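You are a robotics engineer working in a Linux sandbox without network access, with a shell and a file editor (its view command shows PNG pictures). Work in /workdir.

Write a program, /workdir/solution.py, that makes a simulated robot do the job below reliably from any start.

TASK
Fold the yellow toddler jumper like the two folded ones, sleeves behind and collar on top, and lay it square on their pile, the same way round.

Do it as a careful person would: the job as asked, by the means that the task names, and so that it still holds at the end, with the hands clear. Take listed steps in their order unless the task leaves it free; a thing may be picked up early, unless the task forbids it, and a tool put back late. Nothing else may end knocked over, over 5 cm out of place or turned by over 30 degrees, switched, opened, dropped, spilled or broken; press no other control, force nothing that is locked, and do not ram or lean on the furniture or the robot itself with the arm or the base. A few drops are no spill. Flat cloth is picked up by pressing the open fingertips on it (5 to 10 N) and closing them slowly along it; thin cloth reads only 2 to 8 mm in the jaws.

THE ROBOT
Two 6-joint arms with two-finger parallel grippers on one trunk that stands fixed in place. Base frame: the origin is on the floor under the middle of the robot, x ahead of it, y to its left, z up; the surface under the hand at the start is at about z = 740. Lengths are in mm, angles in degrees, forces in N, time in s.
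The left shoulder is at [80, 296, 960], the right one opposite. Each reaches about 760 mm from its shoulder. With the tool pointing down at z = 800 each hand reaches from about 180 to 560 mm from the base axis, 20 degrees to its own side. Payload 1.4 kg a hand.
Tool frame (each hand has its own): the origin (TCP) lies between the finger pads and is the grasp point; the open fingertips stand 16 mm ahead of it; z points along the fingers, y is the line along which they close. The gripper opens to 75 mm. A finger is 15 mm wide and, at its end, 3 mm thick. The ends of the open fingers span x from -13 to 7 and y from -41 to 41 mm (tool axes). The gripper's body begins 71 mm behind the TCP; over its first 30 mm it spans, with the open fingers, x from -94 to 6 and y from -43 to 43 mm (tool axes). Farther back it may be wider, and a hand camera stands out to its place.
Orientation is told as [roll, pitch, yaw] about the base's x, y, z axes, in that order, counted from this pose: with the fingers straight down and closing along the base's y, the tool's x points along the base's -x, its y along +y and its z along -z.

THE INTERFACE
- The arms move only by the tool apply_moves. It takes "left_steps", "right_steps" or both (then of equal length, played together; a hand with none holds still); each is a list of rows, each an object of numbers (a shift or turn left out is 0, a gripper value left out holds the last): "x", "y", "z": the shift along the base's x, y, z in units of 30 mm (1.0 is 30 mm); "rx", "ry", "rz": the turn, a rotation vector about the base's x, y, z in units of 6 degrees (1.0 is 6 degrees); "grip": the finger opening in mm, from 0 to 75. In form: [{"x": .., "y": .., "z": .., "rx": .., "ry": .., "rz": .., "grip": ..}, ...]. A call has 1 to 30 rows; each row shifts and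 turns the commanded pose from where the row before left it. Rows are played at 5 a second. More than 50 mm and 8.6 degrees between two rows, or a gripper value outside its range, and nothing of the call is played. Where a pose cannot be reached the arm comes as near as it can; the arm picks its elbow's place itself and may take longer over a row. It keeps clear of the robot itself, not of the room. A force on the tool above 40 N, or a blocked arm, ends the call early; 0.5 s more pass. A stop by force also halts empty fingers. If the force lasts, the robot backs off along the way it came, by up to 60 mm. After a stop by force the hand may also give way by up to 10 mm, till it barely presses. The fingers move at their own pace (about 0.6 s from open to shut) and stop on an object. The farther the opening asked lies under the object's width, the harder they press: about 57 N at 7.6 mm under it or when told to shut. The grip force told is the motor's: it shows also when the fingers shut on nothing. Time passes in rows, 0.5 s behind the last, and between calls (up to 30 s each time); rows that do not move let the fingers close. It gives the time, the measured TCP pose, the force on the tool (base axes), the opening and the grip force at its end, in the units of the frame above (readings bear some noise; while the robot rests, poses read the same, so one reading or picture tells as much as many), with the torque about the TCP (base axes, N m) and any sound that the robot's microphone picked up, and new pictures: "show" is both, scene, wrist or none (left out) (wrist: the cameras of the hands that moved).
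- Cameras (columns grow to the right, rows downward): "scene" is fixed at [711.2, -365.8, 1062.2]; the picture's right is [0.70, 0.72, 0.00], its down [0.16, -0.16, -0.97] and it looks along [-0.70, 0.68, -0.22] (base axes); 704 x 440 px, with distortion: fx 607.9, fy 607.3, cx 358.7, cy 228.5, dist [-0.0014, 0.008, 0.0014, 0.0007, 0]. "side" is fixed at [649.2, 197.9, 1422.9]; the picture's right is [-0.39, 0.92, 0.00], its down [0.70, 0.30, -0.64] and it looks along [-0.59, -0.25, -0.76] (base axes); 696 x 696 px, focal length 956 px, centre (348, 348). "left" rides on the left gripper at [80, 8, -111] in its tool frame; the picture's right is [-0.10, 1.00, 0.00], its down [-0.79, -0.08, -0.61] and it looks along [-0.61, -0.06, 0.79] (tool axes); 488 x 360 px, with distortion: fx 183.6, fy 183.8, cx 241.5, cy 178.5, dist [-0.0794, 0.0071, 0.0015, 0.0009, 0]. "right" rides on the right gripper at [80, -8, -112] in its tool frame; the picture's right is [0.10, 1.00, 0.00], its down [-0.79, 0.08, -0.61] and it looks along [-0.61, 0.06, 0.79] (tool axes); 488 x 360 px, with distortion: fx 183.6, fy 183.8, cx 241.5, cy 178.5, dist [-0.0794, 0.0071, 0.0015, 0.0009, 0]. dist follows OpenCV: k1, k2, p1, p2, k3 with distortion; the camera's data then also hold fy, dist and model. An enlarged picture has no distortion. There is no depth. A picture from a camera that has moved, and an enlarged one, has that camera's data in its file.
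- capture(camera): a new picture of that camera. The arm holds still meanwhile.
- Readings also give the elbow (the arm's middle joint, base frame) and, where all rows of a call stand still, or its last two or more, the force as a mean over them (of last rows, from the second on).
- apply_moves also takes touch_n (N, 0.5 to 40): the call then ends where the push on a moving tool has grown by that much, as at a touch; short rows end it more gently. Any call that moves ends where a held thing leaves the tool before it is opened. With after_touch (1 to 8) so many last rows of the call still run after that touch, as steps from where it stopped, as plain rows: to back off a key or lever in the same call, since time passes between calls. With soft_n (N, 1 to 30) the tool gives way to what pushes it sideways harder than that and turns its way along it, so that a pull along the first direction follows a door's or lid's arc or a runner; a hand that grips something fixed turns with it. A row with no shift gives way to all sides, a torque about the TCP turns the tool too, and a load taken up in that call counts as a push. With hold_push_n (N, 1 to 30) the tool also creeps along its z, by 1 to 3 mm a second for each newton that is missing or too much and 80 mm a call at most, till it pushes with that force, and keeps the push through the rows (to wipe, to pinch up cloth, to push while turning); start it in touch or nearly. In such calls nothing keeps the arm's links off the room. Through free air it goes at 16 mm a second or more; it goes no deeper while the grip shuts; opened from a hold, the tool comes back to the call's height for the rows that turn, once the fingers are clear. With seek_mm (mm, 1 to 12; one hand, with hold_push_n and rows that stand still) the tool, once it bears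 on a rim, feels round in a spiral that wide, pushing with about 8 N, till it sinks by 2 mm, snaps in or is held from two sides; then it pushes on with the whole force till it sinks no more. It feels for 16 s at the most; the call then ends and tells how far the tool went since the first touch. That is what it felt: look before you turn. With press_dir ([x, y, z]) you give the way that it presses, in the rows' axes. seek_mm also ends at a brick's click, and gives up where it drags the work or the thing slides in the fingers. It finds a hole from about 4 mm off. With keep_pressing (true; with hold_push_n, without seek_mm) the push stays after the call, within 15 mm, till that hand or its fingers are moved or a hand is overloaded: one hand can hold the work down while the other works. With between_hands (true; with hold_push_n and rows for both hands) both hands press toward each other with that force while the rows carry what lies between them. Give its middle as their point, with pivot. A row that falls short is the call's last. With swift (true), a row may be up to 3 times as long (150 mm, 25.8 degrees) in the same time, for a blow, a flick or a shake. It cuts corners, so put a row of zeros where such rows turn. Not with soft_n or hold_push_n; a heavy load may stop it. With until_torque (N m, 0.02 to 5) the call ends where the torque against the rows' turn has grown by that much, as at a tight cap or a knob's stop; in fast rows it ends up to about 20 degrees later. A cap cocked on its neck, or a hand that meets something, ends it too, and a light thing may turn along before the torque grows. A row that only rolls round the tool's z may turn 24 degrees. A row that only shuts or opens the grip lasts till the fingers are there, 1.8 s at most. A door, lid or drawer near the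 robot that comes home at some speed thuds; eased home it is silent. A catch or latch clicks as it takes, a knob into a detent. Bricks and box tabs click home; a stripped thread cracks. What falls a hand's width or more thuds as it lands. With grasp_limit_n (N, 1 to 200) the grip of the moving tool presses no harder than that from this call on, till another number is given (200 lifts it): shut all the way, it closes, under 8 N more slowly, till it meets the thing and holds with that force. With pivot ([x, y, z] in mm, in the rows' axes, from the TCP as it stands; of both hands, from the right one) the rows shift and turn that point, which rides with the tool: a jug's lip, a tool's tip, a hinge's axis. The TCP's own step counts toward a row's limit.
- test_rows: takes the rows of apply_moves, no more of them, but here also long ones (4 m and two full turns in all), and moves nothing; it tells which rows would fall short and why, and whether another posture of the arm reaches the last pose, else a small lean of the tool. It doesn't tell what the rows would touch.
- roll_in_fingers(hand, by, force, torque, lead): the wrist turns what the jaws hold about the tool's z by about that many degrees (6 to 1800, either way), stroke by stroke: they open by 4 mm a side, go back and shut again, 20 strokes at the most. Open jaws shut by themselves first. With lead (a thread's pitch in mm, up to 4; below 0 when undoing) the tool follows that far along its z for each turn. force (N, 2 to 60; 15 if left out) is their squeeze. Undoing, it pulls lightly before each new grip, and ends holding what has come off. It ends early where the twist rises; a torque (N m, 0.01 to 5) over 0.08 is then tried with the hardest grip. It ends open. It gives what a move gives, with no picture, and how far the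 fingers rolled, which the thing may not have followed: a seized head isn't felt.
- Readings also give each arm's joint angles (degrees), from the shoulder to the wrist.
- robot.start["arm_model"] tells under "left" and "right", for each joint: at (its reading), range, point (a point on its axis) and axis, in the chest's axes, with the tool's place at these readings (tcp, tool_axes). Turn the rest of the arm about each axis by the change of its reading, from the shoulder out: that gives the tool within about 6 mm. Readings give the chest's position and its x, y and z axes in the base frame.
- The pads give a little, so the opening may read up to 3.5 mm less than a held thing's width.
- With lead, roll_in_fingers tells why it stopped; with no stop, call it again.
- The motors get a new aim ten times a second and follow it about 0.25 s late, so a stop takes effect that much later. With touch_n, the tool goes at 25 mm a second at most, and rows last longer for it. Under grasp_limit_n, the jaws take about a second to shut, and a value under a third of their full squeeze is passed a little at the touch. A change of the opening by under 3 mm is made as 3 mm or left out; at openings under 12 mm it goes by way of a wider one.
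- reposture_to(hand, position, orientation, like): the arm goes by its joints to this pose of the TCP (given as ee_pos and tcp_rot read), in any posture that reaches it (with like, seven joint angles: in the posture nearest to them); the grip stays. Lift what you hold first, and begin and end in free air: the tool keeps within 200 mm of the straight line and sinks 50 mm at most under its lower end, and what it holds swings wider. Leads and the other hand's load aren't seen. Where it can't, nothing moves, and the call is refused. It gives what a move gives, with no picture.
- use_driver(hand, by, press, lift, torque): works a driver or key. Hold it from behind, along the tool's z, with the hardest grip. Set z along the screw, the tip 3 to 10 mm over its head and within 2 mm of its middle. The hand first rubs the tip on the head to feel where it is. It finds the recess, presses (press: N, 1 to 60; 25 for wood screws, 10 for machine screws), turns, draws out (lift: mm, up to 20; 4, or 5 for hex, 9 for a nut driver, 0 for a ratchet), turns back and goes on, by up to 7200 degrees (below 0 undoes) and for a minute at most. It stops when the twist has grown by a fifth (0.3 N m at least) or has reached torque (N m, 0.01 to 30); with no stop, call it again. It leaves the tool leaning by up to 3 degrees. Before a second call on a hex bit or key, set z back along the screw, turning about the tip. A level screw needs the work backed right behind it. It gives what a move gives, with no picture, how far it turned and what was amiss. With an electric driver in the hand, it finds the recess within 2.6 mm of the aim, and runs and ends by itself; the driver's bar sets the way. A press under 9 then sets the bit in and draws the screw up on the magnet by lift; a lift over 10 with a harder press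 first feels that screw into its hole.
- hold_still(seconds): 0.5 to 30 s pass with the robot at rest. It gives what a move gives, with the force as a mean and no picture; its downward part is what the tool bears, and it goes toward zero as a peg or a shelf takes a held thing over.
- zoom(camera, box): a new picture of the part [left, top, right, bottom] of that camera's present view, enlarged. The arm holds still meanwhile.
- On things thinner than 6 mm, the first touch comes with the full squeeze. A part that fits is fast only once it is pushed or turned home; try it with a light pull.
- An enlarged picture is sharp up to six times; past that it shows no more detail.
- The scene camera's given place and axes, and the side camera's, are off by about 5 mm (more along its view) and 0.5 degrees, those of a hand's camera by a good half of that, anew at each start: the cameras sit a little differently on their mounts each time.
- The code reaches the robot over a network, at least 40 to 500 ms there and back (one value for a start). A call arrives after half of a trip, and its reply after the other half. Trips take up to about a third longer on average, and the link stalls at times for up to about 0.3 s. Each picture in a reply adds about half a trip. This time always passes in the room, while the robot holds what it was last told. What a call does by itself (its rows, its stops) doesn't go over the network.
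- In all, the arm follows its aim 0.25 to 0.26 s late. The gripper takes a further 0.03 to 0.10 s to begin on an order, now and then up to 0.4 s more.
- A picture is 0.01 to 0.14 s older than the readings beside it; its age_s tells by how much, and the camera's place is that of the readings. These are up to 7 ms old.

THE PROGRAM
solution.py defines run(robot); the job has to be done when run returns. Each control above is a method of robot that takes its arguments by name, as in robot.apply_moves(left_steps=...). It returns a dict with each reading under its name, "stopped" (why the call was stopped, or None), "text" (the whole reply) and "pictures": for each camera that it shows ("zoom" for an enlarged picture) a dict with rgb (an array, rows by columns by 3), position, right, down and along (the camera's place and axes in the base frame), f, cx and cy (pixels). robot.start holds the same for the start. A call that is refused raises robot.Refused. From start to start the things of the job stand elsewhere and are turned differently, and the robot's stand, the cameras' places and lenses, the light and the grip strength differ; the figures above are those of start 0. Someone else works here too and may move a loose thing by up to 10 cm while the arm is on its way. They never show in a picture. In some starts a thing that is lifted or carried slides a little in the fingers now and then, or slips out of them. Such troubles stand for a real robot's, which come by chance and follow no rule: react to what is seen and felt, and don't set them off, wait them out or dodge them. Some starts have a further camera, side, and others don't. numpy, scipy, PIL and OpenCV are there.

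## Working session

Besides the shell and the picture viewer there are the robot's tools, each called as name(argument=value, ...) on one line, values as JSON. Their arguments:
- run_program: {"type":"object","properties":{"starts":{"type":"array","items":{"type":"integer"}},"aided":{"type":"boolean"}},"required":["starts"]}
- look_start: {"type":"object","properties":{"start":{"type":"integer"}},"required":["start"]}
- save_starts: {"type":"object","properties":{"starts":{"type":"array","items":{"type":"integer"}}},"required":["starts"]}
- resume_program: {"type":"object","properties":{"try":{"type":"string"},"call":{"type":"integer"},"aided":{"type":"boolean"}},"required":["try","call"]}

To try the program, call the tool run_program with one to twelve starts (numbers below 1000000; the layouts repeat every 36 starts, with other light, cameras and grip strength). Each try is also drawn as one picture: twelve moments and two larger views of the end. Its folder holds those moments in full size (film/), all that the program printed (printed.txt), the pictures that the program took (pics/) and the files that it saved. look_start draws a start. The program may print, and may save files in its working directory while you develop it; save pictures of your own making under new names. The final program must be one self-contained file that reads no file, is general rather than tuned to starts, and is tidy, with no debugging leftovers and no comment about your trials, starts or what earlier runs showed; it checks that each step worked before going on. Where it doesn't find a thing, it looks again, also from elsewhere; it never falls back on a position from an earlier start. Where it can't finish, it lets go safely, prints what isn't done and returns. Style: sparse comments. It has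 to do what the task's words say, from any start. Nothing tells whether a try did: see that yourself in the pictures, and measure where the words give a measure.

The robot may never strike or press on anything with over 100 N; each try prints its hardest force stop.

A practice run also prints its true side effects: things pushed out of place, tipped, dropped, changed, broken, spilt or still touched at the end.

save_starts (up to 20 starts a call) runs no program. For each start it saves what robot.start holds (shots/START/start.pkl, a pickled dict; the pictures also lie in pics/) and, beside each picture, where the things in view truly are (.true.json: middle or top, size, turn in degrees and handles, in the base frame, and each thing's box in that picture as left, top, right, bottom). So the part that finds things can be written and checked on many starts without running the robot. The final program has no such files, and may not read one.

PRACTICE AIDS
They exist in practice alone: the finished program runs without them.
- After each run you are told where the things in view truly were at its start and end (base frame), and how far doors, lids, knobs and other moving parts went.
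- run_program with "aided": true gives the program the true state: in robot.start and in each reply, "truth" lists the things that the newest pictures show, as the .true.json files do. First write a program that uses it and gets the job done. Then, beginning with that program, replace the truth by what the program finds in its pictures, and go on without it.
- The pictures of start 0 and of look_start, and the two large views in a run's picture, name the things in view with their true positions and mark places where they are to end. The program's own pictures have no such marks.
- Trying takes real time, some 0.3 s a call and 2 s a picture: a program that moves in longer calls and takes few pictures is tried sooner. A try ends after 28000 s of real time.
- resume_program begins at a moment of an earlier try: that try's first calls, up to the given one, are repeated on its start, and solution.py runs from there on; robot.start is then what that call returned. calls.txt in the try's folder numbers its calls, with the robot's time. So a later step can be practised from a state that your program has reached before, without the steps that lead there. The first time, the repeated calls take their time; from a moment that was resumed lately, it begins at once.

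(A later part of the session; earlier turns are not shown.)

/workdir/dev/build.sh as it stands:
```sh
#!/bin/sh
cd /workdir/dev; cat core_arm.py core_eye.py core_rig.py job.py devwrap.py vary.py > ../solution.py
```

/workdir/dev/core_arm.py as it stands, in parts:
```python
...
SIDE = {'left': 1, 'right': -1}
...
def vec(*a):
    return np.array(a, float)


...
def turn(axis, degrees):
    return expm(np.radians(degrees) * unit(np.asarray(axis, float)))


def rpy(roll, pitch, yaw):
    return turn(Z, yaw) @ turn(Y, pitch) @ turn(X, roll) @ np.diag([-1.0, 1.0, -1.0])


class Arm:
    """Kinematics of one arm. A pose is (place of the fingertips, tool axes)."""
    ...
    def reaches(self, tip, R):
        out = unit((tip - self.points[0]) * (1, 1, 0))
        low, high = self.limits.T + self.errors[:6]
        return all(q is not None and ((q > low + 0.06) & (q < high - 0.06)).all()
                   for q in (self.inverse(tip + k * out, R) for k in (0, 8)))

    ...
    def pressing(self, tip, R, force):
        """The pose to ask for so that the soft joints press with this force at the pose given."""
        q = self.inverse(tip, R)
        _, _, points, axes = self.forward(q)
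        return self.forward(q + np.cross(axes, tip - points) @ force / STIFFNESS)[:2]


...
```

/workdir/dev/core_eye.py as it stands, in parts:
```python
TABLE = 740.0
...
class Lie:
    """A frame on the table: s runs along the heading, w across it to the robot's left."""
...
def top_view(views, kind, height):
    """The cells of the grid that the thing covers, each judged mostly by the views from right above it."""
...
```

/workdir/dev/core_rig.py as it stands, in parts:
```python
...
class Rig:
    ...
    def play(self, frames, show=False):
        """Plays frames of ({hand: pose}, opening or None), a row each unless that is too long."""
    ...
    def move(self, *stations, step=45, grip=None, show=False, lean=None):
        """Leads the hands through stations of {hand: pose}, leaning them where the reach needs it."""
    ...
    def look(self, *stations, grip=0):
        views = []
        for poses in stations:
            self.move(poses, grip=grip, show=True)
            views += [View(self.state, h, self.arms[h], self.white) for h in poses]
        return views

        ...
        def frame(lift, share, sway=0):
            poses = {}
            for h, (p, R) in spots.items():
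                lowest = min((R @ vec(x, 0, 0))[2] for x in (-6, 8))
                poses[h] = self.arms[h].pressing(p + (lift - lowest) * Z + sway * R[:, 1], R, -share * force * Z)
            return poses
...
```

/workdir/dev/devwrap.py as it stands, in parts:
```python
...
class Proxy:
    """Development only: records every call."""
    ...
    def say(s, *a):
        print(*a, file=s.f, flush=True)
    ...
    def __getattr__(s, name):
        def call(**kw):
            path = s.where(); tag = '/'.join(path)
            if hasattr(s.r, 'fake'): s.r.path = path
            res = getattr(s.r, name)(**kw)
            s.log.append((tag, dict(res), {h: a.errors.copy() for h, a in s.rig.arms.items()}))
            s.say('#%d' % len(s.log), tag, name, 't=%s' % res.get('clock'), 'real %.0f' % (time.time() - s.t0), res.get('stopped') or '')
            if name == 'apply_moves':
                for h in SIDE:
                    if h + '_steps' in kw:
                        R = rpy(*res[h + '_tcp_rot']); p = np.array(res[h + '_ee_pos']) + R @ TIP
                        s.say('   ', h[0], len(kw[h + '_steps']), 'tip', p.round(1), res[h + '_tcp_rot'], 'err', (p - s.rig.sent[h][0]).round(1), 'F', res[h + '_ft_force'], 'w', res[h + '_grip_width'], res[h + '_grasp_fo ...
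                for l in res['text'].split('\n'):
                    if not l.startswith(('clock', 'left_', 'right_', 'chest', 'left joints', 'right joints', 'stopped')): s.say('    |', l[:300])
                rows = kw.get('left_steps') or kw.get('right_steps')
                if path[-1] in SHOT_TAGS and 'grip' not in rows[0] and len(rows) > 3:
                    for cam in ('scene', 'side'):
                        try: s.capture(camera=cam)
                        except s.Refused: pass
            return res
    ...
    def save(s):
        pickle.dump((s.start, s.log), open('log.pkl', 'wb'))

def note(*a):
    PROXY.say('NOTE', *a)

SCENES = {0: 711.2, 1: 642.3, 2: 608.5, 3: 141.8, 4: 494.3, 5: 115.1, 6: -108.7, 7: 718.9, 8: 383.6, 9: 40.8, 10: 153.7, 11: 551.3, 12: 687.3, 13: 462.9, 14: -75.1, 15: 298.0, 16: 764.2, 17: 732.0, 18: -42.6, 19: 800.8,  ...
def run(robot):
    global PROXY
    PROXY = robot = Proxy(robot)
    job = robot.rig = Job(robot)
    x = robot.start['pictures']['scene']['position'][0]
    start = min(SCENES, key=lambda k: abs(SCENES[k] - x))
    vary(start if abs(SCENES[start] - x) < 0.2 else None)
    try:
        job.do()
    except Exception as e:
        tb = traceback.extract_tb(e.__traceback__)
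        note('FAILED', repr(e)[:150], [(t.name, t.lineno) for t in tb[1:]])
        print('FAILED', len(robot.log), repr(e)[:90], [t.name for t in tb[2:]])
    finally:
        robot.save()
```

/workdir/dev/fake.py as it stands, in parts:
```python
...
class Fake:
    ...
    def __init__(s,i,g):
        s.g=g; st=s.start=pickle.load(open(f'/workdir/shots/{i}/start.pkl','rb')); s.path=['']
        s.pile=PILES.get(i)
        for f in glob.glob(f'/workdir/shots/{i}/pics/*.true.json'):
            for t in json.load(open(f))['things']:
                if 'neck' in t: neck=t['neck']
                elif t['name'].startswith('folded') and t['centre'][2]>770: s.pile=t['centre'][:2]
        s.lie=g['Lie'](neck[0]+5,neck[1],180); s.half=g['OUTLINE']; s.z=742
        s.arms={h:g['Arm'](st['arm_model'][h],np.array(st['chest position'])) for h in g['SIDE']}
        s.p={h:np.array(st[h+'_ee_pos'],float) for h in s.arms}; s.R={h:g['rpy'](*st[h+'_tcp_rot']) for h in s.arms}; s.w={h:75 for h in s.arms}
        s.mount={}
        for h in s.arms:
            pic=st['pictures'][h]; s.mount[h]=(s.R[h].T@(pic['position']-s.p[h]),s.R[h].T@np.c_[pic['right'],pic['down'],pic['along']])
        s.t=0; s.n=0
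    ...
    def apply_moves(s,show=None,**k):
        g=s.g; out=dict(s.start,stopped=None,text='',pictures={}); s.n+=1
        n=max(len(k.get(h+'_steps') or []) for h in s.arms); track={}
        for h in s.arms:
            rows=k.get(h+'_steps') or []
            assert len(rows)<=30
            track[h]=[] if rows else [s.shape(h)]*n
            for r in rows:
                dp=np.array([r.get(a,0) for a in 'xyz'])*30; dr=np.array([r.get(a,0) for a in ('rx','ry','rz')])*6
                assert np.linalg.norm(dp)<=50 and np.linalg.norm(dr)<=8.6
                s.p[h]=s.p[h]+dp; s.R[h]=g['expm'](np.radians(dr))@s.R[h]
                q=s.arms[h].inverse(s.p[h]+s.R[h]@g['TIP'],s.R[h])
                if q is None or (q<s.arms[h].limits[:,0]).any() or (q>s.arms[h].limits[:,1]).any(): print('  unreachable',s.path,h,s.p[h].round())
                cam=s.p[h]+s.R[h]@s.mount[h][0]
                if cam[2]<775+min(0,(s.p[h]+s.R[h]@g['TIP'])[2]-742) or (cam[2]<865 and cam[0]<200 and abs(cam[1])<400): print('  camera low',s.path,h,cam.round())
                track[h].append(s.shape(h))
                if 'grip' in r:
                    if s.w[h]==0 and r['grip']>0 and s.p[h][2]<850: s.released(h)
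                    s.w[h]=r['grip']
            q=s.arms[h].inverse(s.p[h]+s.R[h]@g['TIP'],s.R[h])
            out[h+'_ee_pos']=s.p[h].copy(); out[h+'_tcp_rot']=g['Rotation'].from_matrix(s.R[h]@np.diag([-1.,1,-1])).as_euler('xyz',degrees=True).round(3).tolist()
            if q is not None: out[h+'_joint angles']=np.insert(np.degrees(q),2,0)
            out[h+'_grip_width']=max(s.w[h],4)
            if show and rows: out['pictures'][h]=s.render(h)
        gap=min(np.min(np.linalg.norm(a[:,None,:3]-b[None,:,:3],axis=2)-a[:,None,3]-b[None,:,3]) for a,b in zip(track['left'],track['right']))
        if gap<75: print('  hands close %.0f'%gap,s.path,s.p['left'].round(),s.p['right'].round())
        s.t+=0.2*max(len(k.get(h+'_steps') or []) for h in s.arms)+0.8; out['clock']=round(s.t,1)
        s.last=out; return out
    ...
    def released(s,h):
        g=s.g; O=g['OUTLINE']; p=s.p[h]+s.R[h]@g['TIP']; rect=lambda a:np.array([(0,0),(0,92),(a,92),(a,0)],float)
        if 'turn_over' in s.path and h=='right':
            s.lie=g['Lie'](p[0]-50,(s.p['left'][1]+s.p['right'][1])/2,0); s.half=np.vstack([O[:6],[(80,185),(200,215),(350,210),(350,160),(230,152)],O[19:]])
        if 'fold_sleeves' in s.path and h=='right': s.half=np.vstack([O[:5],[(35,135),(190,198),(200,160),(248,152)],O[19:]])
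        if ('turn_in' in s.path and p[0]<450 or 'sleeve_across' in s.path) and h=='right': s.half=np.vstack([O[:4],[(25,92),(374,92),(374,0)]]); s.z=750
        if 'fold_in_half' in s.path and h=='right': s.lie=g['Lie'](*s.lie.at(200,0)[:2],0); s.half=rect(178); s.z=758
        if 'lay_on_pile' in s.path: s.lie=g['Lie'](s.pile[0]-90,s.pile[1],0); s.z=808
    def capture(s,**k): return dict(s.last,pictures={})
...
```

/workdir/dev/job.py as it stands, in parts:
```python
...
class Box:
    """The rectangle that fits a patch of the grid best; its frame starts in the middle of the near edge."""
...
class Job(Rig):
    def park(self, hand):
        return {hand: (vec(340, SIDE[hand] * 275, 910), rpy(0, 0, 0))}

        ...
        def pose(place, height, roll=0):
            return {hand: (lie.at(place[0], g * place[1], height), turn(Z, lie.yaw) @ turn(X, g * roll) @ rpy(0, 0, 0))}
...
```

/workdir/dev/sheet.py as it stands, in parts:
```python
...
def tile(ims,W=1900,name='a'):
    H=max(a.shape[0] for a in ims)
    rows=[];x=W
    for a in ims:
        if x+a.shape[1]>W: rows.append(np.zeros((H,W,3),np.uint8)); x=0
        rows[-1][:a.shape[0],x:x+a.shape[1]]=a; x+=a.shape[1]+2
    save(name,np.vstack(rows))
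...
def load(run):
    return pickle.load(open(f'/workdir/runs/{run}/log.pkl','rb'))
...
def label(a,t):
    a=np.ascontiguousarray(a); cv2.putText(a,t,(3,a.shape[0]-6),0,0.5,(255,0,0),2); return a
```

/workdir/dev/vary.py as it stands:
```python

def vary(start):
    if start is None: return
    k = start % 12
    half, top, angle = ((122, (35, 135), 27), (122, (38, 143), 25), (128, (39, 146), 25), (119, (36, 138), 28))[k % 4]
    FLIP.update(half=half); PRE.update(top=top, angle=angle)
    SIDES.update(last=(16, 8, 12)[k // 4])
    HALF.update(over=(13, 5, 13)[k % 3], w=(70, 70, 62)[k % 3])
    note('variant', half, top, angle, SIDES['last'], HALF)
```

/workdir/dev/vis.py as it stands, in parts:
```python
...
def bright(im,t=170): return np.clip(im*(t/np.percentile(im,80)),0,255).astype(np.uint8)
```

View /workdir/v/b.png

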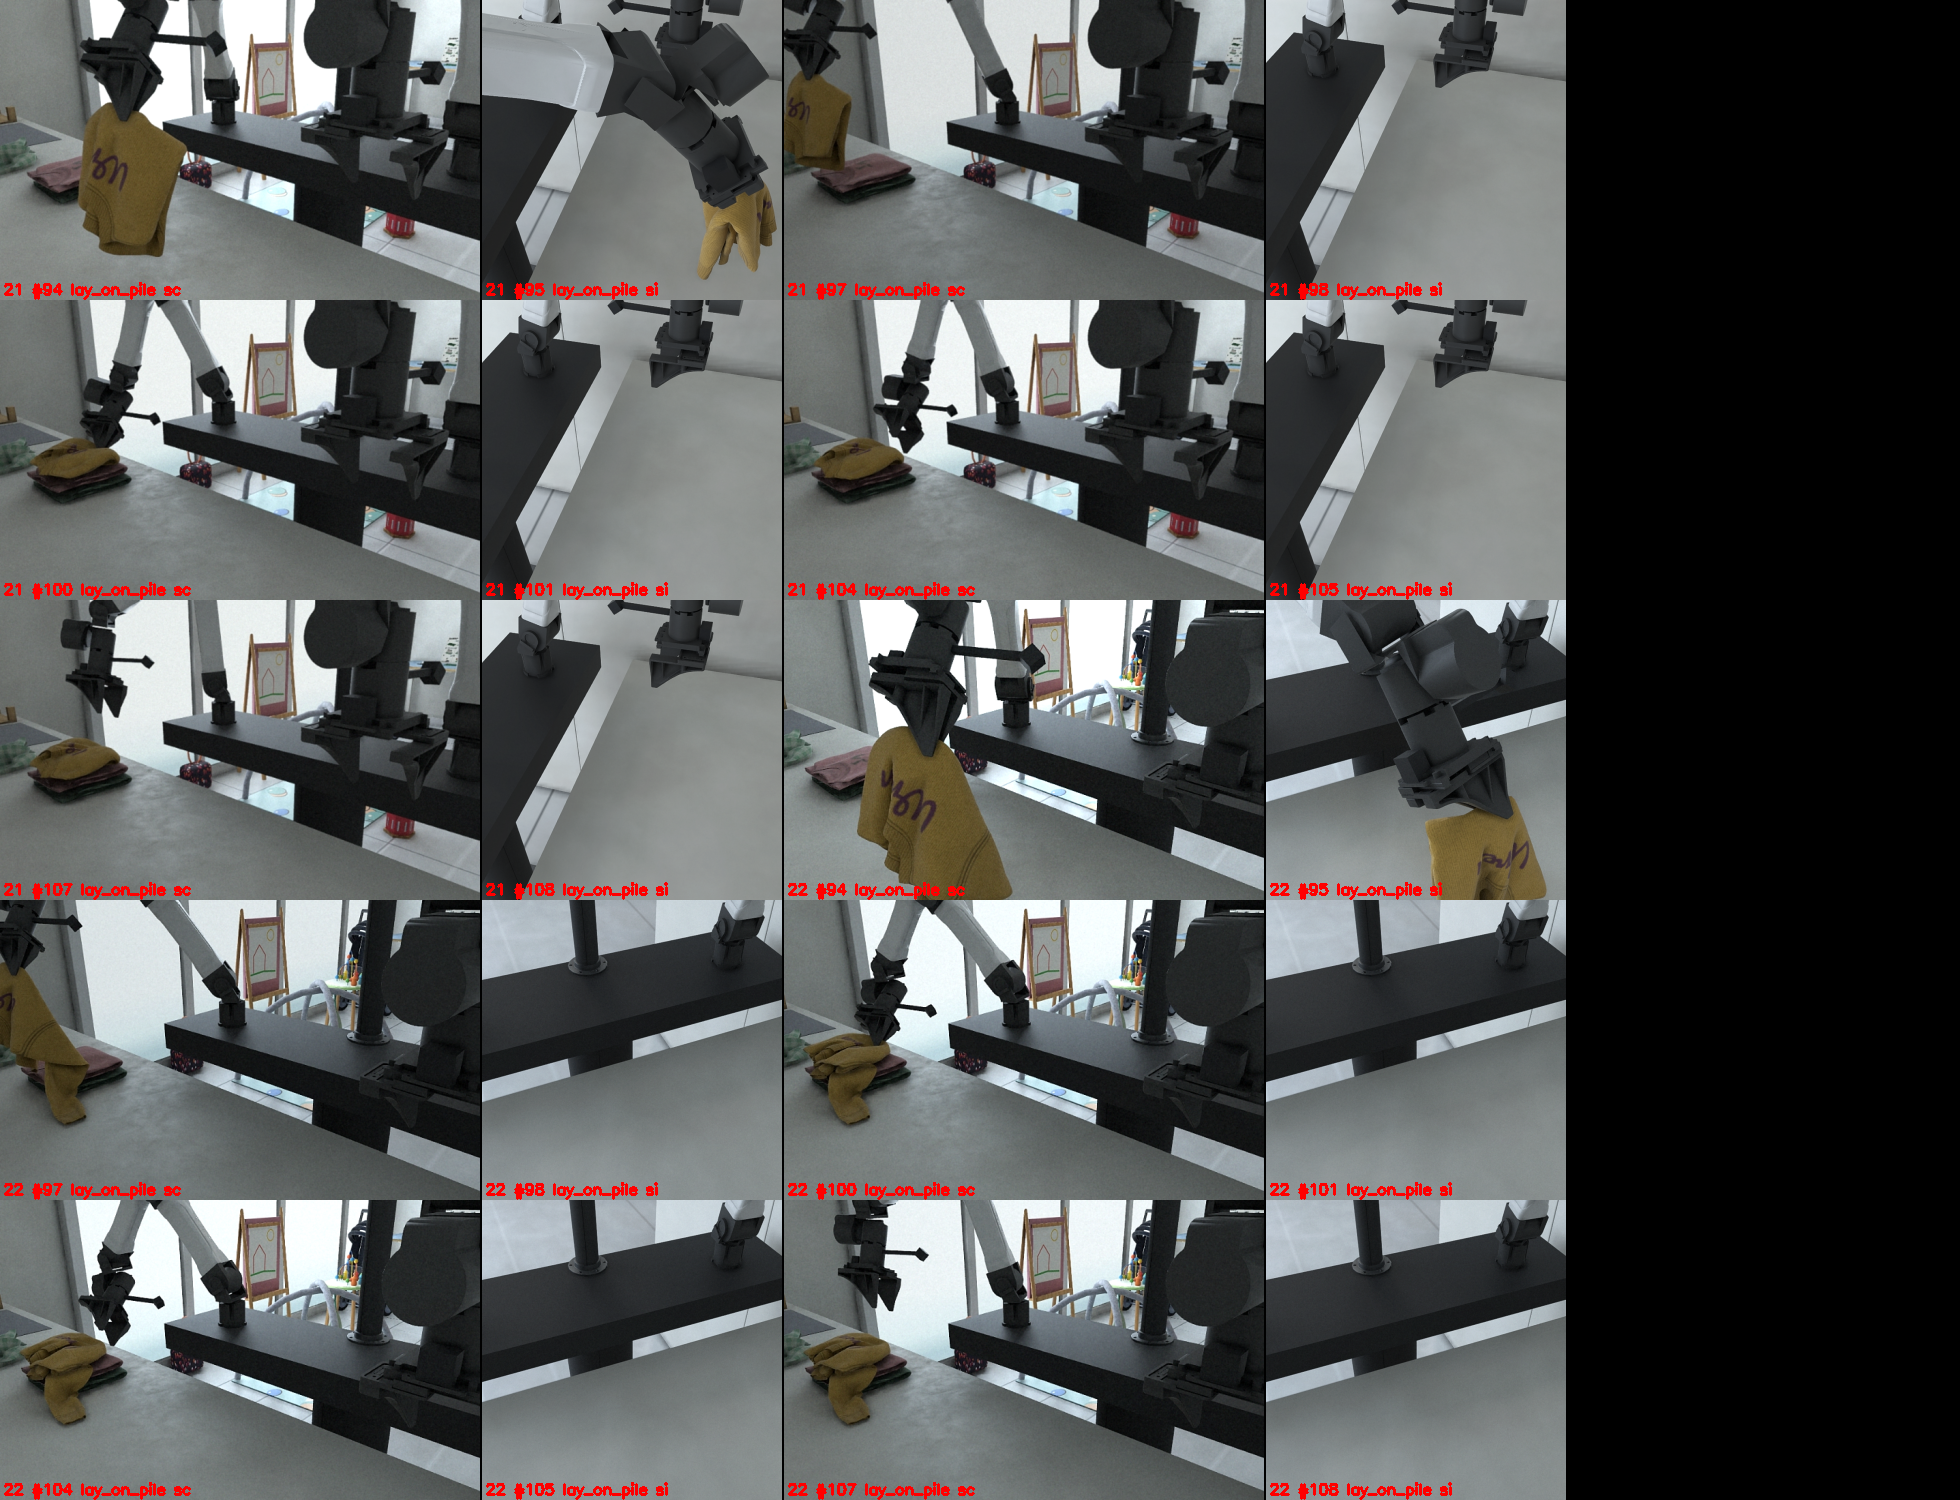

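```bash
cd /workdir/dev
cat > t11.py <<'E'
import pickle
exec(open('core_arm.py').read())
st=pickle.load(open('/workdir/shots/0/start.pkl','rb'))
arm=Arm(st['arm_model']['right'],np.array(st['chest position']))
print(np.degrees(arm.limits).round(), arm.points.round(), arm.wrist.round(), arm.links)
def R_of(skew,tilt,cam): return turn(Z,skew)@turn(Y,-tilt)@rpy(0,0,cam)
for cam in (-90,90):
  for name,p in [('packet',(410,0,780)),('packet deep',(490,0,780)),('lift',(520,0,980))]+[(f'pile {x},{y}',(x-92+d,y,z)) for x in (302,402) for y in (-454,-604) for d,z in ((-10,830),(50,800),(260,830))]:
    out=[]
    for tilt in (45,55,65,75):
        ok=[s for s in range(-60,61,10) if arm.reaches(vec(*p),R_of(s,tilt,cam))]
        out.append(f'{tilt}:{ok[0]}..{ok[-1]}' if ok else f'{tilt}:-')
    print(cam,name,p,out)
E
python3 t11.py; cat ../runs/018_start22/calls.txt | sed -n 78,92p; grep -n "^#8[0-9]\|^#9[0-3]" ../runs/018_start22/log.txt; python3 - <<'E'
import pickle
from sheet import *
ims=[]
for s in (21,22,13):
    st,log=load(f'018_start{s}')
    for i,(t,r,c) in enumerate(log,1):
        if t=='lay_on_pile' and 'right' in r.get('pictures',{}): ims.append(label(bright(r['pictures']['right']['rgb'],150),f'{s} {i}'))
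tile(ims,1960)
E
```

```text
[[-148.  173.]
 [ -88.  118.]
 [   2.  175.]
 [ -88.   88.]
 [   2.  178.]
 [-118.  118.]] [[  60. -300.  919.]
 [  76. -288.  960.]
 [ 164. -225. 1201.]
 [ 369.  -78. 1191.]
 [ 401.  -55. 1118.]
 [ 369.  -78. 1082.]] [ -41.   -0. -182.] [264.0287295  252.27802124  73.90918945]
-90 packet (410, 0, 780) ['45:20..60', '55:10..60', '65:10..60', '75:0..60']
-90 packet deep (490, 0, 780) ['45:10..60', '55:10..60', '65:0..60', '75:-10..60']
-90 lift (520, 0, 980) ['45:10..60', '55:10..60', '65:0..60', '75:-10..60']
-90 pile 302,-454 (200, -454, 830) ['45:-20..60', '55:-20..60', '65:-10..50', '75:-10..40']
-90 pile 302,-454 (260, -454, 800) ['45:-20..60', '55:-10..60', '65:-10..60', '75:0..40']
-90 pile 302,-454 (470, -454, 830) ['45:-40..60', '55:-50..60', '65:-50..60', '75:-60..50']
-90 pile 302,-604 (200, -604, 830) ['45:-60..40', '55:-60..30', '65:-50..20', '75:-30..10']
-90 pile 302,-604 (260, -604, 800) ['45:-60..50', '55:-60..40', '65:-40..30', '75:-20..20']
-90 pile 302,-604 (470, -604, 830) ['45:-60..30', '55:-60..30', '65:-60..30', '75:-60..30']
-90 pile 402,-454 (300, -454, 830) ['45:-30..60', '55:-10..60', '65:-10..60', '75:0..40']
-90 pile 402,-454 (360, -454, 800) ['45:-50..60', '55:-50..60', '65:-10..60', '75:10..50']
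-90 pile 402,-454 (570, -454, 830) ['45:-40..40', '55:-40..50', '65:-50..50', '75:-60..50']
-90 pile 402,-604 (300, -604, 830) ['45:-60..40', '55:-60..30', '65:-60..30', '75:-30..20']
-90 pile 402,-604 (360, -604, 800) ['45:-60..40', '55:-60..40', '65:-60..30', '75:-20..30']
-90 pile 402,-604 (570, -604, 830) ['45:-60..10', '55:-60..20', '65:-60..20', '75:-60..30']
90 packet (410, 0, 780) ['45:-40..60', '55:-40..60', '65:-30..60', '75:-30..20']
90 packet deep (490, 0, 780) ['45:-30..60', '55:-30..60', '65:-30..60', '75:-30..60']
90 lift (520, 0, 980) ['45:-10..60', '55:-20..60', '65:-20..60', '75:-30..60']
90 pile 302,-454 (200, -454, 830) ['45:-', '55:60..60', '65:50..60', '75:20..50']
90 pile 302,-454 (260, -454, 800) ['45:-60..-60', '55:-', '65:-', '75:50..50']
90 pile 302,-454 (470, -454, 830) ['45:-60..0', '55:-60..0', '65:-60..10', '75:-60..20']
90 pile 302,-604 (200, -604, 830) ['45:-60..-40', '55:-60..-40', '65:-', '75:-']
90 pile 302,-604 (260, -604, 800) ['45:-60..-30', '55:-60..-30', '65:-', '75:-']
90 pile 302,-604 (470, -604, 830) ['45:-60..-10', '55:-60..-10', '65:-60..0', '75:-60..0']
90 pile 402,-454 (300, -454, 830) ['45:-60..-30', '55:-60..-50', '65:-60..-60', '75:-']
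90 pile 402,-454 (360, -454, 800) ['45:-60..-10', '55:-60..0', '65:-60..-50', '75:-60..-60']
90 pile 402,-454 (570, -454, 830) ['45:-60..10', '55:-60..10', '65:-60..20', '75:-60..20']
90 pile 402,-604 (300, -604, 830) ['45:-60..-30', '55:-60..-30', '65:-60..-20', '75:-']
90 pile 402,-604 (360, -604, 800) ['45:-60..-20', '55:-60..-20', '65:-60..-20', '75:-']
90 pile 402,-604 (570, -604, 830) ['45:-60..-10', '55:-60..0', '65:-60..0', '75:-60..10']
78 145.2 s capture
79 145.4 s capture
80 146.7 s apply_moves
81 147.8 s apply_moves
82 150.8 s apply_moves
83 153.0 s apply_moves
84 155.3 s apply_moves
85 158.1 s apply_moves
86 159.8 s apply_moves
87 162.9 s apply_moves
88 164.2 s apply_moves
89 165.8 s apply_moves
90 166.8 s apply_moves
91 168.9 s apply_moves
92 171.4 s apply_moves
203:#80 fold_in_half/let_go apply_moves t=146.7 real 1091 
206:#81 fold_in_half/let_go apply_moves t=147.8 real 1102 
209:#82 find_packet/look apply_moves t=150.8 real 1108 
212:#83 find_packet/look apply_moves t=153.0 real 1111 
216:#84 do apply_moves t=155.3 real 1114 
218:#85 find_pile/look apply_moves t=158.1 real 1118 
220:#86 find_pile/look apply_moves t=159.8 real 1121 
223:#87 lay_on_pile apply_moves t=162.9 real 1124 
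226:#88 lay_on_pile apply_moves t=164.2 real 1125 
228:#89 lay_on_pile apply_moves t=165.8 real 1127 
231:#90 lay_on_pile apply_moves t=166.8 real 1128 
233:#91 lay_on_pile apply_moves t=168.9 real 1151 
235:#92 lay_on_pile apply_moves t=171.4 real 1194 
238:#93 lay_on_pile apply_moves t=174.4 real 1255 
```

View /workdir/v/a.png

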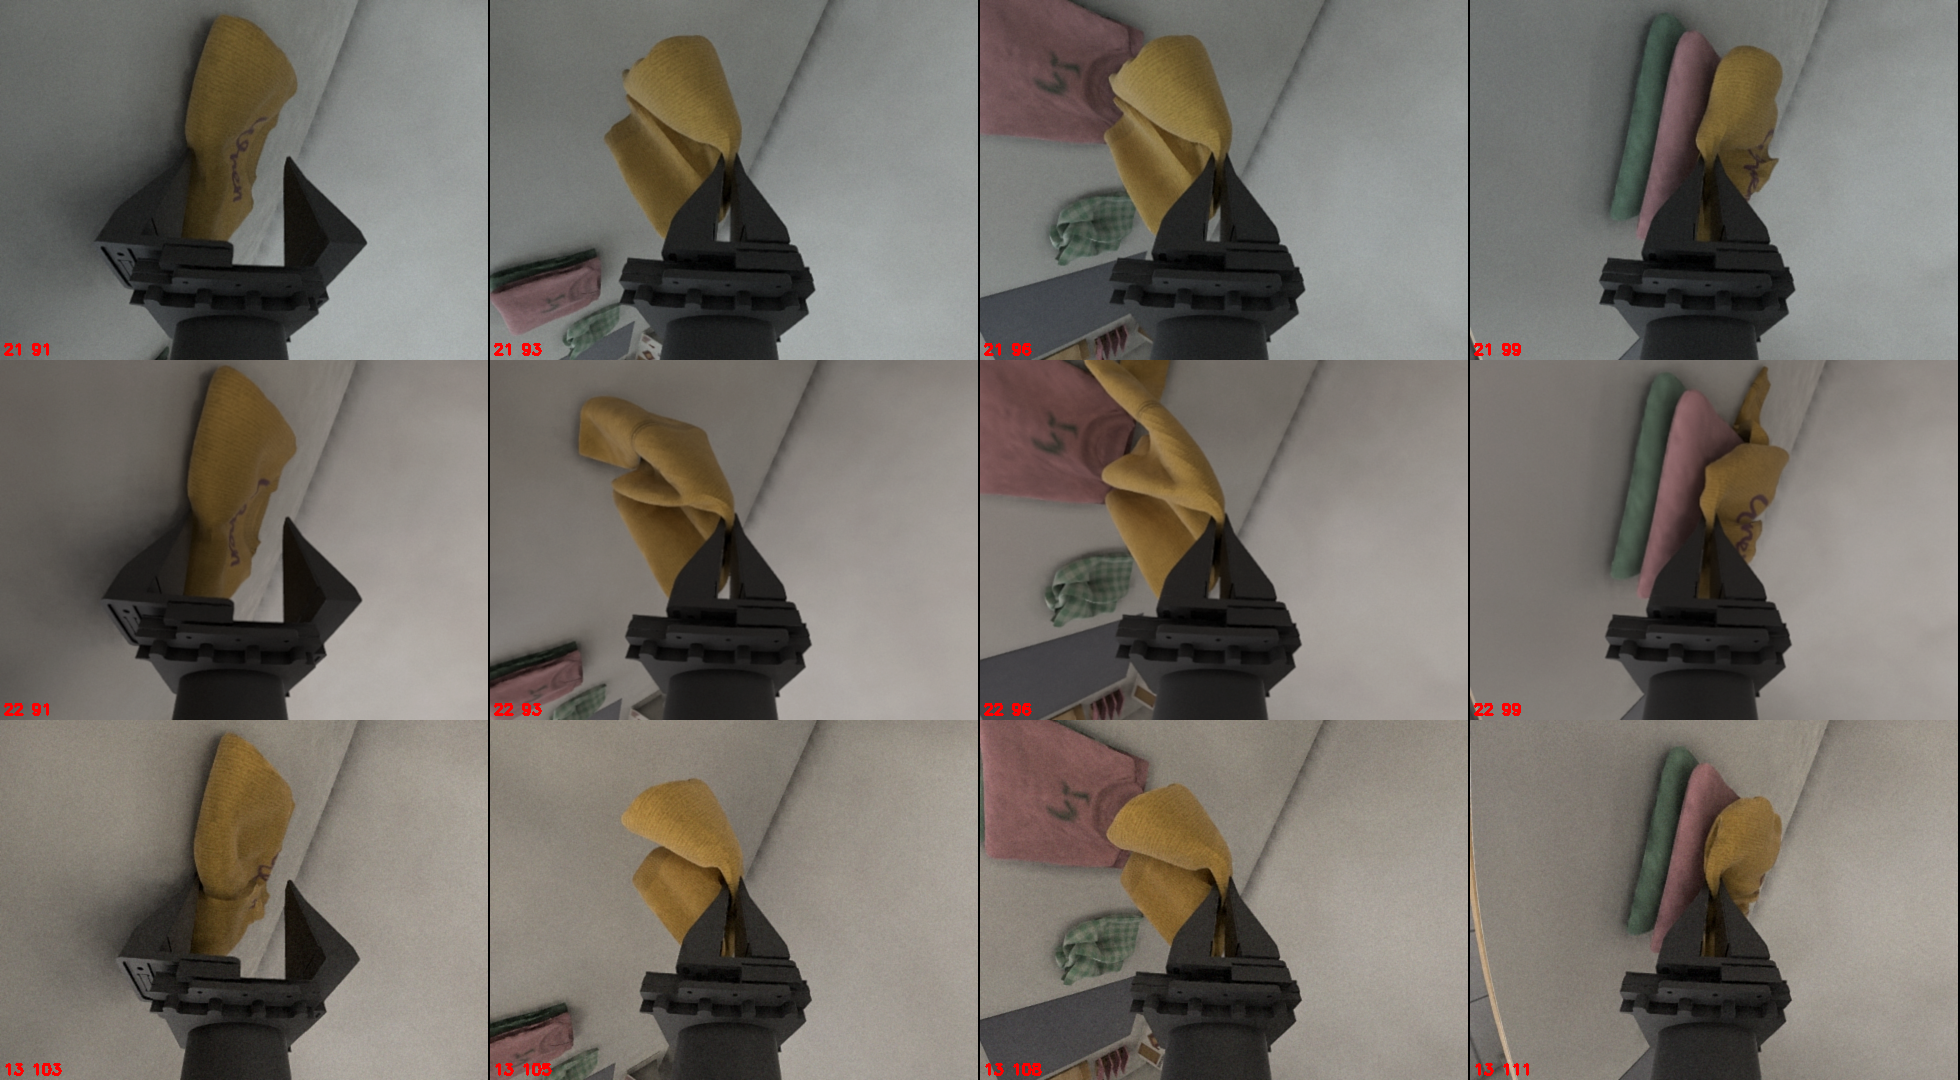

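```bash
cd /workdir/dev; cp ../solution.py sol_018.py; cat > state.py <<'E'
"""state.py RUN CALL [SRC] -> states/RUN_CALL.json : what the Job knows after that call"""
import sys,pickle,json,os,numpy as np
from sheet import load
run,N=sys.argv[1],int(sys.argv[2]); st,log=load(run)
class Done(BaseException): pass
def dump(job):
    l=lambda a:np.round(np.asarray(a,float),6).tolist()
    txt=[x for x in open(f'/workdir/runs/{run}/log.txt').read().split(f'#{N+1} ')[0].split('\n') if x.startswith('NOTE')]
    json.dump(dict(clock=log[N-1][1]['clock'],run=run,model=st['arm_model'],chest=l(st['chest position']),errors={h:l(a) for h,a in job['errors'].items()},
      white={h:l(w) for h,w in job['white'].items()},aim={h:[l(x) for x in p] for h,p in job['aim'].items()},sent={h:[l(x) for x in p] for h,p in job['sent'].items()},notes=txt),
      open(f'/workdir/dev/states/{run}_{N}.json','w'),default=lambda a:np.asarray(a).tolist())
os.makedirs('states',exist_ok=True)
if 'job' in log[N-1][1]: dump(log[N-1][1]['job']); sys.exit()
g={}; exec(open(sys.argv[3]).read(),g); os.chdir('/tmp')
class Mock:
    start=st; n=0
    class Refused(Exception): pass
    def __getattr__(s,name):
        if name=='fake': raise AttributeError
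        def call(**k):
            if name=='capture' and (s.n>=len(log) or 'clock' in log[s.n][1] or k['camera'] not in log[s.n][1]['pictures']): raise s.Refused
            s.n+=1
            if s.n==N:
                j=g['PROXY'].rig; dump(dict(errors={h:a.errors for h,a in j.arms.items()},white=j.white,aim=j.aim,sent=j.sent))
                for h in j.sent: print(h,j.sent[h][0].round(1),log[N-1][1][h+'_ee_pos'])
                raise Done
            return log[s.n-1][1]
        return call
try: g['run'](Mock())
except Done: pass
E
python3 state.py 018_start22 86 sol_018.py; python3 state.py 018_start21 86 sol_018.py; python3 -c "
import json; d=json.load(open('states/018_start22_86.json')); print(d['clock'], d['notes'][-2:], d['errors'])"; grep NOTE ../runs/018_start*/log.txt | grep "pile middle\|NOTE packet" | cut -c9-120
```

```text
left [346.3 272.6 909.4] [344.0, 273.7, 924.2]
right [ 298.4 -485.   889.3] [296.2, -483.5, 905.1]
left [346.1 271.9 908. ] [343.3, 273.8, 923.2]
right [ 346.5 -385.9  887.9] [344.3, -383.5, 903.5]
159.8 ['NOTE packet middle [502.   1.] yaw -1.4 size 167 x 207 out 9', 'NOTE pile middle [ 352. -549.] yaw 1.5 size 169 x 171 out 3'] {'left': [-0.019993, 0.009384, -0.008764, 0.033864, -0.026788, -0.024839, 0.871653, 0.399795, -2.104089, -0.001285, -0.01005, 0.000803], 'right': [0.012959, 0.001454, -0.005572, -0.001046, -0.003427, 0.022293, 1.924824, 2.385893, -1.860295, -0.003325, -0.015052, -0.000379]}
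018_start13/log.txt:NOTE packet middle [529. -13.] yaw 0.2 size 185 x 201 out 15
018_start13/log.txt:NOTE pile middle [ 353. -551.] yaw 1.5 size 170 x 170 out 3
018_start13/log.txt:NOTE on pile middle [ 358. -551.] yaw 3.9 size 164 x 173 out 8 off [ 5. -0.]
018_start14/log.txt:NOTE packet middle [517.   1.] yaw 2.8 size 182 x 221 out 14
018_start14/log.txt:NOTE pile middle [ 281. -572.] yaw -0.8 size 171 x 173 out 4
018_start14/log.txt:NOTE on pile middle [ 291. -568.] yaw -5.1 size 152 x 167 out 22 off [10.  5.]
018_start15/log.txt:NOTE packet middle [512.  -4.] yaw -0.9 size 175 x 199 out 9
018_start15/log.txt:NOTE pile middle [ 419. -596.] yaw 2.6 size 170 x 172 out 4
018_start15/log.txt:NOTE on pile middle [ 429. -597.] yaw 8.3 size 158 x 172 out 12 off [10. -1.]
018_start16/log.txt:NOTE packet middle [510.   9.] yaw 2.1 size 169 x 196 out 10
018_start16/log.txt:NOTE pile middle [ 340. -457.] yaw 0.5 size 172 x 173 out 3
018_start17/log.txt:NOTE packet middle [516. -10.] yaw -1.5 size 178 x 207 out 9
018_start17/log.txt:NOTE pile middle [ 348. -503.] yaw 0.6 size 169 x 171 out 3
018_start17/log.txt:NOTE on pile middle [ 355. -501.] yaw 3.3 size 158 x 172 out 12 off [6. 2.]
018_start18/log.txt:NOTE packet middle [513.  11.] yaw -0.2 size 171 x 211 out 11
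018_start18/log.txt:NOTE pile middle [ 280. -611.] yaw -1.0 size 170 x 171 out 3
018_start18/log.txt:NOTE on pile middle [ 286. -616.] yaw -0.3 size 148 x 183 out 15 off [ 6. -5.]
018_start19/log.txt:NOTE packet middle [516.  -1.] yaw -0.6 size 181 x 195 out 13
018_start19/log.txt:NOTE pile middle [ 416. -548.] yaw 1.4 size 169 x 170 out 4
018_start19/log.txt:NOTE on pile middle [ 415. -558.] yaw 2.4 size 168 x 178 out 11 off [ -2. -10.]
018_start20/log.txt:NOTE packet middle [521.   4.] yaw 1.1 size 179 x 198 out 9
018_start20/log.txt:NOTE pile middle [ 295. -459.] yaw 0.2 size 170 x 171 out 3
018_start21/log.txt:NOTE packet middle [513.  -4.] yaw -1.9 size 169 x 209 out 10
018_start21/log.txt:NOTE pile middle [ 401. -449.] yaw 1.2 size 171 x 172 out 3
018_start21/log.txt:NOTE on pile middle [ 407. -446.] yaw 4.6 size 142 x 190 out 18 off [6. 2.]
018_start22/log.txt:NOTE packet middle [502.   1.] yaw -1.4 size 167 x 207 out 9
018_start22/log.txt:NOTE pile middle [ 352. -549.] yaw 1.5 size 169 x 171 out 3
018_start22/log.txt:NOTE on pile middle [ 360. -515.] yaw 1.6 size 152 x 264 out 12 off [ 8. 34.]
018_start23/log.txt:NOTE packet middle [513.  12.] yaw 2.5 size 175 x 203 out 10
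018_start23/log.txt:NOTE pile middle [ 286. -564.] yaw -0.5 size 169 x 170 out 3
018_start23/log.txt:NOTE on pile middle [ 291. -566.] yaw 3.5 size 148 x 175 out 16 off [ 5. -2.]
```

```bash
cd /workdir; python3 -c "
import json
for f in ('shots/22/pics/000_scene.true.json',):
    for t in json.load(open(f))['things']: print(t)
"; ls runs/018_start22 runs/018_start22/film
```

```text
{'name': 'yellow toddler jumper', 'centre': [413.0, -50.0, 742.0], 'corners': [[312.0, -404.0, 742.0], [498.0, -297.0, 741.0], [498.0, 197.0, 741.0], [312.0, 304.0, 742.0]], 'top_z': 750.0, 'own_corners': [[312.0, 303.0, 746.0], [312.0, -403.0, 746.0], [555.0, -215.0, 741.0], [555.0, 114.0, 741.0]], 'lies_open': 1.0, 'neck': [596.0, -50.0, 742.0], 'box': [85, 274, 488, 459]}
{'name': 'folded toddler jumper', 'centre': [352.0, -554.0, 778.0], 'size': [184.0, 183.0, 26.0], 'yaw': -89.0, 'tilt': 0, 'foot_top_z': [766.0, 791.0], 'box': [30, 214, 180, 279]}
{'name': 'folded toddler jumper', 'centre': [346.0, -547.0, 753.0], 'size': [184.0, 183.0, 26.0], 'yaw': -91.0, 'tilt': 0, 'foot_top_z': [739.0, 767.0], 'box': [40, 244, 186, 295]}
runs/018_start22:
calls.txt
film
film.png
log.pkl
log.txt
pics
printed.txt
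solution.py

runs/018_start22/film:
00_0s.png
01_19s.png
02_44s.png
03_54s.png
04_62s.png
05_78s.png
06_102s.png
07_122s.png
08_145s.png
09_163s.png
10_184s.png
11_193s.png
```

```bash
cd /workdir/dev; python3 - <<'E'
s=open('devwrap.py').read()
s=s.replace("s.log.append((tag, dict(res), ","s.log.append((tag, dict(res, job=dict(errors={h: a.errors.copy() for h, a in s.rig.arms.items()}, white=dict(s.rig.white), aim=dict(s.rig.aim), sent=dict(s.rig.sent))), ")
s=s.replace("""            if name == 'apply_moves':
""","""            if tag.endswith(('check_pile/look', 'find_packet/look')):
                for t in res.get('truth') or []:
                    if t['name'].startswith('yellow'): s.say('TRUTH', {k: t.get(k) for k in ('centre', 'corners', 'top_z', 'neck', 'lies_open')})
            if name == 'apply_moves':
""")
a=s.index("def run(robot):")
s=s[:a]+'''RESUME = []
def run(robot):
    global PROXY
    PROXY = robot = Proxy(robot)
    saved = [d for d in RESUME if abs(d['clock'] - robot.start['clock']) < 0.05]
    if saved:
        d = saved[0]
        robot.start = dict(robot.start, arm_model=d['model'], **{'chest position': d['chest']})
        job = robot.rig = Job(robot)
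        for h in SIDE:
            job.arms[h].errors = np.array(d['errors'][h]); job.white[h] = np.array(d['white'][h], np.float32)
            job.aim[h], job.sent[h] = tuple(map(np.array, d['aim'][h])), tuple(map(np.array, d['sent'][h]))
        work = lambda: experiment(job, d)
    else:
        job = robot.rig = Job(robot)
        x = np.array(robot.start['pictures']['scene']['position'])
        vary(int(np.argmin(np.linalg.norm(np.array(SCENES) - x, axis=1))))
        work = job.do
    try:
        work()
    except Exception as e:
        tb = traceback.extract_tb(e.__traceback__)
        note('FAILED', repr(e)[:150], [(t.name, t.lineno) for t in tb[1:]])
        print('FAILED', len(robot.log), repr(e)[:90], [t.name for t in tb[2:]])
    finally:
        robot.save()

def noted(d, word):
    import re
    line = [n for n in d['notes'] if n.startswith('NOTE ' + word)][-1]
    v = [float(x) for x in re.findall(r'-?\\d+\\.?\\d*', line)]
    box = Box.__new__(Box); box.middle, box.yaw, box.length, box.width = vec(*v[:2]), *v[2:5]
    box.frame = Lie(*Lie(*v[:3]).at(-box.length / 2, 0)[:2], box.yaw)
    return box
'''
import pickle,re
P=[[round(float(x)) for x in pickle.load(open(f'/workdir/shots/{i}/start.pkl','rb'))['pictures']['scene']['position']] for i in range(36)]
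s=re.sub(r"SCENES = \{.*\}", "SCENES = "+str(P), s)
open('devwrap.py','w').write(s)
E
cat > res.sh <<'E'
#!/bin/sh
# res.sh EXPFILE "python line" state...
cd /workdir/dev; e=$1; line=$2; shift 2
cat core_arm.py core_eye.py core_rig.py job.py devwrap.py vary.py $e > ../solution.py
echo "$line" >> ../solution.py
for s in "$@"; do echo "RESUME.append($(cat states/$s.json))" >> ../solution.py; done
E
chmod +x res.sh
cat > x1.py <<'E'

SHOT_TAGS = ('carry',)
V = dict(tilt=55, depth=28, hover=4, skew=22, hang=40, far=320, end=55, held=12)
VS = {}
def carry(self, packet, pile):
    arm, tilt, depth, skew = self.arms['right'], V['tilt'], V['depth'], V['skew']

    def at(frame, s, height, tilt, opening=0):
        R = turn(Z, frame.yaw + skew) @ turn(Y, -tilt) @ rpy(0, 0, -90)
        return frame.at(s, 0, height) + opening / 2 * R[:, 1] * np.sign(R[2, 1]), R
    right = lambda *a: {'right': at(*a)}
    f = packet.frame
    self.move({**self.park('left'), **right(f, -35, 110, tilt - 15, 75)}, grip=75)
    self.move(right(f, -20, 25, tilt, 75))
    self.play([({'right': arm.pressing(*at(f, -20, z, tilt, 75), -force * Z)}, 75)
               for z, force in ((12, 0), (4, 0), (-1, 1), (-2, 3), (-2, 4))], show=True)
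    p, R = self.pose('right')
    floor = (p - 37.5 * R[:, 1] * np.sign(R[2, 1]))[2] - TABLE
    note('floor %.1f' % floor)
    z = floor + V['hover']
    self.play([(right(f, -20, z + 1, tilt, 75), 75), (right(f, -19, z + 1, tilt, 75), 75)])
    self.play([(right(f, s, z, tilt, 75), 75) for s in np.arange(-14, depth + 1, 6)], show=True)
    self.play([(right(f, depth, floor + 7 - w / 25, tilt, w), w) for w in (66, 57, 48, 39, 30, 21, 13, 0, 0)], show=True)
    note('clamp', self.state['right_grip_width'])
    hang, held, end = V['hang'], V['held'], V['end']
    self.move(right(f, depth + 10, 50, tilt), right(f, depth + 70, 140, (tilt + hang) / 2), right(f, depth + 70, 250, hang), step=25, show=True)
    g = Lie(*Lie(*pile.middle, pile.yaw).at(-packet.length / 2, 0)[:2], pile.yaw)
    far = V['far']
    self.move(right(g, far, 240, hang), step=30, show=True)
    self.move(right(g, far - 15, 195, hang), right(g, far - 60, 135, 47), right(g, 200, 100, end), step=15, show=True)
    self.move(right(g, 150, 90, end), right(g, 100, 75, end), step=15, show=True)
    self.move(right(g, held + 25, 66, end), right(g, held, 61, end), step=12, show=True)
    self.play([(right(g, held - w / 5, 58, end, w), w) for w in (20, 40, 55)], show=True)
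    self.move(right(g, -25, 58, end, 55), step=10)
    self.move(right(g, -20, 150, 20, 55))
Job.carry = carry

def check_pile(self, pile):
    x, y = pile.middle
    views = self.look(*[{'right': (vec(x + dx, y + dy, TABLE + z), rpy(0, 0, yaw))} for dx, dy, z, yaw in ((-10, 20, 250, 0), (70, 20, 190, -20))], grip=75)
    box = Box(top_view(views, 'jumper', 68))
    note('on pile', box, 'off', (box.middle - pile.middle).round())
Job.check_pile = check_pile

def experiment(job, d):
    V.update(VS.get(d['run'], {})); note(d['run'], V)
    job.carry(noted(d, 'packet'), noted(d, 'pile'))
    job.check_pile(noted(d, 'pile'))
E
cat > fakeres.py <<'E'
"""dry run of the resume build"""
import sys,re,json
a=sys.argv[1:]; sys.argv=sys.argv[:1]
exec(open('/workdir/dev/fake.py').read())
from sheet import load
for name in a:
    d=json.load(open(f'/workdir/dev/states/{name}.json')); g={}; exec(src,g); i=int(d['run'].split('start')[1])%36; f=Fake(i,g)
    for h in f.arms:
        f.R[h]=np.array(d['sent'][h][1]); f.p[h]=np.array(d['sent'][h][0])-f.R[h]@g['TIP']; f.w[h]=0
    f.start=dict(f.start,clock=d['clock']); print(name); g['run'](f); print('  time',round(f.t),'calls',f.n); os.system('grep NOTE log.txt')
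E
sed -i "s/'lay_on_pile' in s.path/('lay_on_pile' in s.path or 'carry' in s.path)/" fake.py
./res.sh x1.py "VS={'018_start22': dict(tilt=72, depth=52, hover=1.5, hang=55, held=30)}" 018_start21_86 018_start22_86; PYTHONPATH=/workdir/dev python3 fakeres.py 018_start21_86 018_start22_86
```

```text
Traceback (most recent call last):
  File "/workdir/dev/fakeres.py", line 4, in <module>
    exec(open('/workdir/dev/fake.py').read())
    ~~~~^^^^^^^^^^^^^^^^^^^^^^^^^^^^^^^^^^^^^
  File "<string>", line 1, in <module>
ModuleNotFoundError: No module named 'cv2'
```

```bash
cd /workdir/dev; sed -i '/from sheet import load/d' fakeres.py; python3 fakeres.py 018_start21_86 018_start22_86
```

```text
Traceback (most recent call last):
  File "/workdir/dev/fakeres.py", line 6, in <module>
    d=json.load(open(f'/workdir/dev/states/{name}.json')); g={}; exec(src,g); i=int(d['run'].split('start')[1])%36; f=Fake(i,g)
                                                                 ~~~~^^^^^^^
  File "<string>", line 811, in <module>
NameError: name 'false' is not defined. Did you mean: 'False'?
```

```bash
cd /workdir/dev; sed -i 's|^echo "$line"|echo "false, true, null = False, True, None" >> ../solution.py; echo "$line"|' res.sh; ./res.sh x1.py "VS={'018_start22': dict(tilt=72, depth=52, hover=1.5, hang=55, held=30)}" 018_start21_86 018_start22_86; python3 fakeres.py 018_start21_86 018_start22_86
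```

```text
NOTE 018_start21 {'tilt': 55, 'depth': 28, 'hover': 4, 'skew': 22, 'hang': 40, 'far': 320, 'end': 55, 'held': 12}
NOTE floor -31.3
NOTE clamp 4
NOTE on pile middle [ 485. -485.] yaw 16.9 size 280 x 626 out 111 off [ 84. -36.]
NOTE 018_start22 {'tilt': 72, 'depth': 52, 'hover': 1.5, 'skew': 22, 'hang': 55, 'far': 320, 'end': 55, 'held': 30}
NOTE floor -36.2
NOTE clamp 4
NOTE FAILED Failed('a place is out of reach') [('<lambda>', 731), ('experiment', 808), ('carry', 787), ('move', 369), ('leaned', 105)]
018_start21_86
  time 37 calls 16
018_start22_86
  unreachable ['carry'] right [397.  -1. 745.]
  camera low ['carry'] right [267.  37. 770.]
  unreachable ['carry'] right [398.  -1. 745.]
  camera low ['carry'] right [268.  37. 770.]
  unreachable ['carry'] right [403.  -1. 744.]
  camera low ['carry'] right [273.  37. 769.]
  unreachable ['carry'] right [409.  -1. 744.]
  camera low ['carry'] right [279.  37. 769.]
  unreachable ['carry'] right [415.  -2. 744.]
  camera low ['carry'] right [285.  37. 769.]
  unreachable ['carry'] right [421.  -2. 744.]
  camera low ['carry'] right [291.  37. 769.]
  unreachable ['carry'] right [427.  -2. 744.]
  camera low ['carry'] right [297.  36. 769.]
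  camera low ['carry'] right [303.  36. 769.]
  camera low ['carry'] right [309.  36. 769.]
  camera low ['carry'] right [315.  36. 769.]
  camera low ['carry'] right [321.  35. 769.]
  camera low ['carry'] right [327.  35. 769.]
  camera low ['carry'] right [333.  35. 769.]
  camera low ['carry'] right [339.  35. 769.]
  camera low ['carry'] right [338.  34. 768.]
  camera low ['carry'] right [336.  34. 764.]
  camera low ['carry'] right [335.  33. 760.]
  camera low ['carry'] right [334.  33. 756.]
  camera low ['carry'] right [333.  32. 752.]
  camera low ['carry'] right [331.  32. 748.]
  camera low ['carry'] right [330.  32. 745.]
  camera low ['carry'] right [328.  31. 739.]
  camera low ['carry'] right [328.  31. 739.]
FAILED 6 Failed('a place is out of reach') ['experiment', 'carry', 'move', 'leaned']
  time 13 calls 6
```

```bash
cd /workdir/dev; python3 - <<'E'
s=open('fake.py').read()
s=s.replace("out[h+'_ee_pos']=s.p[h].copy();","out[h+'_ee_pos']=s.p[h]+(0,0,max(0,740-min((s.p[h]+s.R[h]@(g['TIP']+(0,e*s.w[h]/2,0)))[2] for e in (-1,1))));")
open('fake.py','w').write(s)
E
python3 fakeres.py 018_start21_86 018_start22_86; sed -n 787p ../solution.py
```

```text
NOTE 018_start21 {'tilt': 55, 'depth': 28, 'hover': 4, 'skew': 22, 'hang': 40, 'far': 320, 'end': 55, 'held': 12}
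NOTE floor 3.4
NOTE clamp 4
NOTE on pile middle [ 485. -485.] yaw 16.9 size 280 x 626 out 111 off [ 84. -36.]
NOTE 018_start22 {'tilt': 72, 'depth': 52, 'hover': 1.5, 'skew': 22, 'hang': 55, 'far': 320, 'end': 55, 'held': 30}
NOTE floor 1.5
NOTE clamp 4
NOTE on pile middle [ 422. -534.] yaw 11.6 size 287 x 567 out 108 off [70. 15.]
018_start21_86
  time 37 calls 16
018_start22_86
  time 39 calls 16
    self.move(right(f, depth + 10, 50, tilt), right(f, depth + 70, 140, (tilt + hang) / 2), right(f, depth + 70, 250, hang), step=25, show=True)
```

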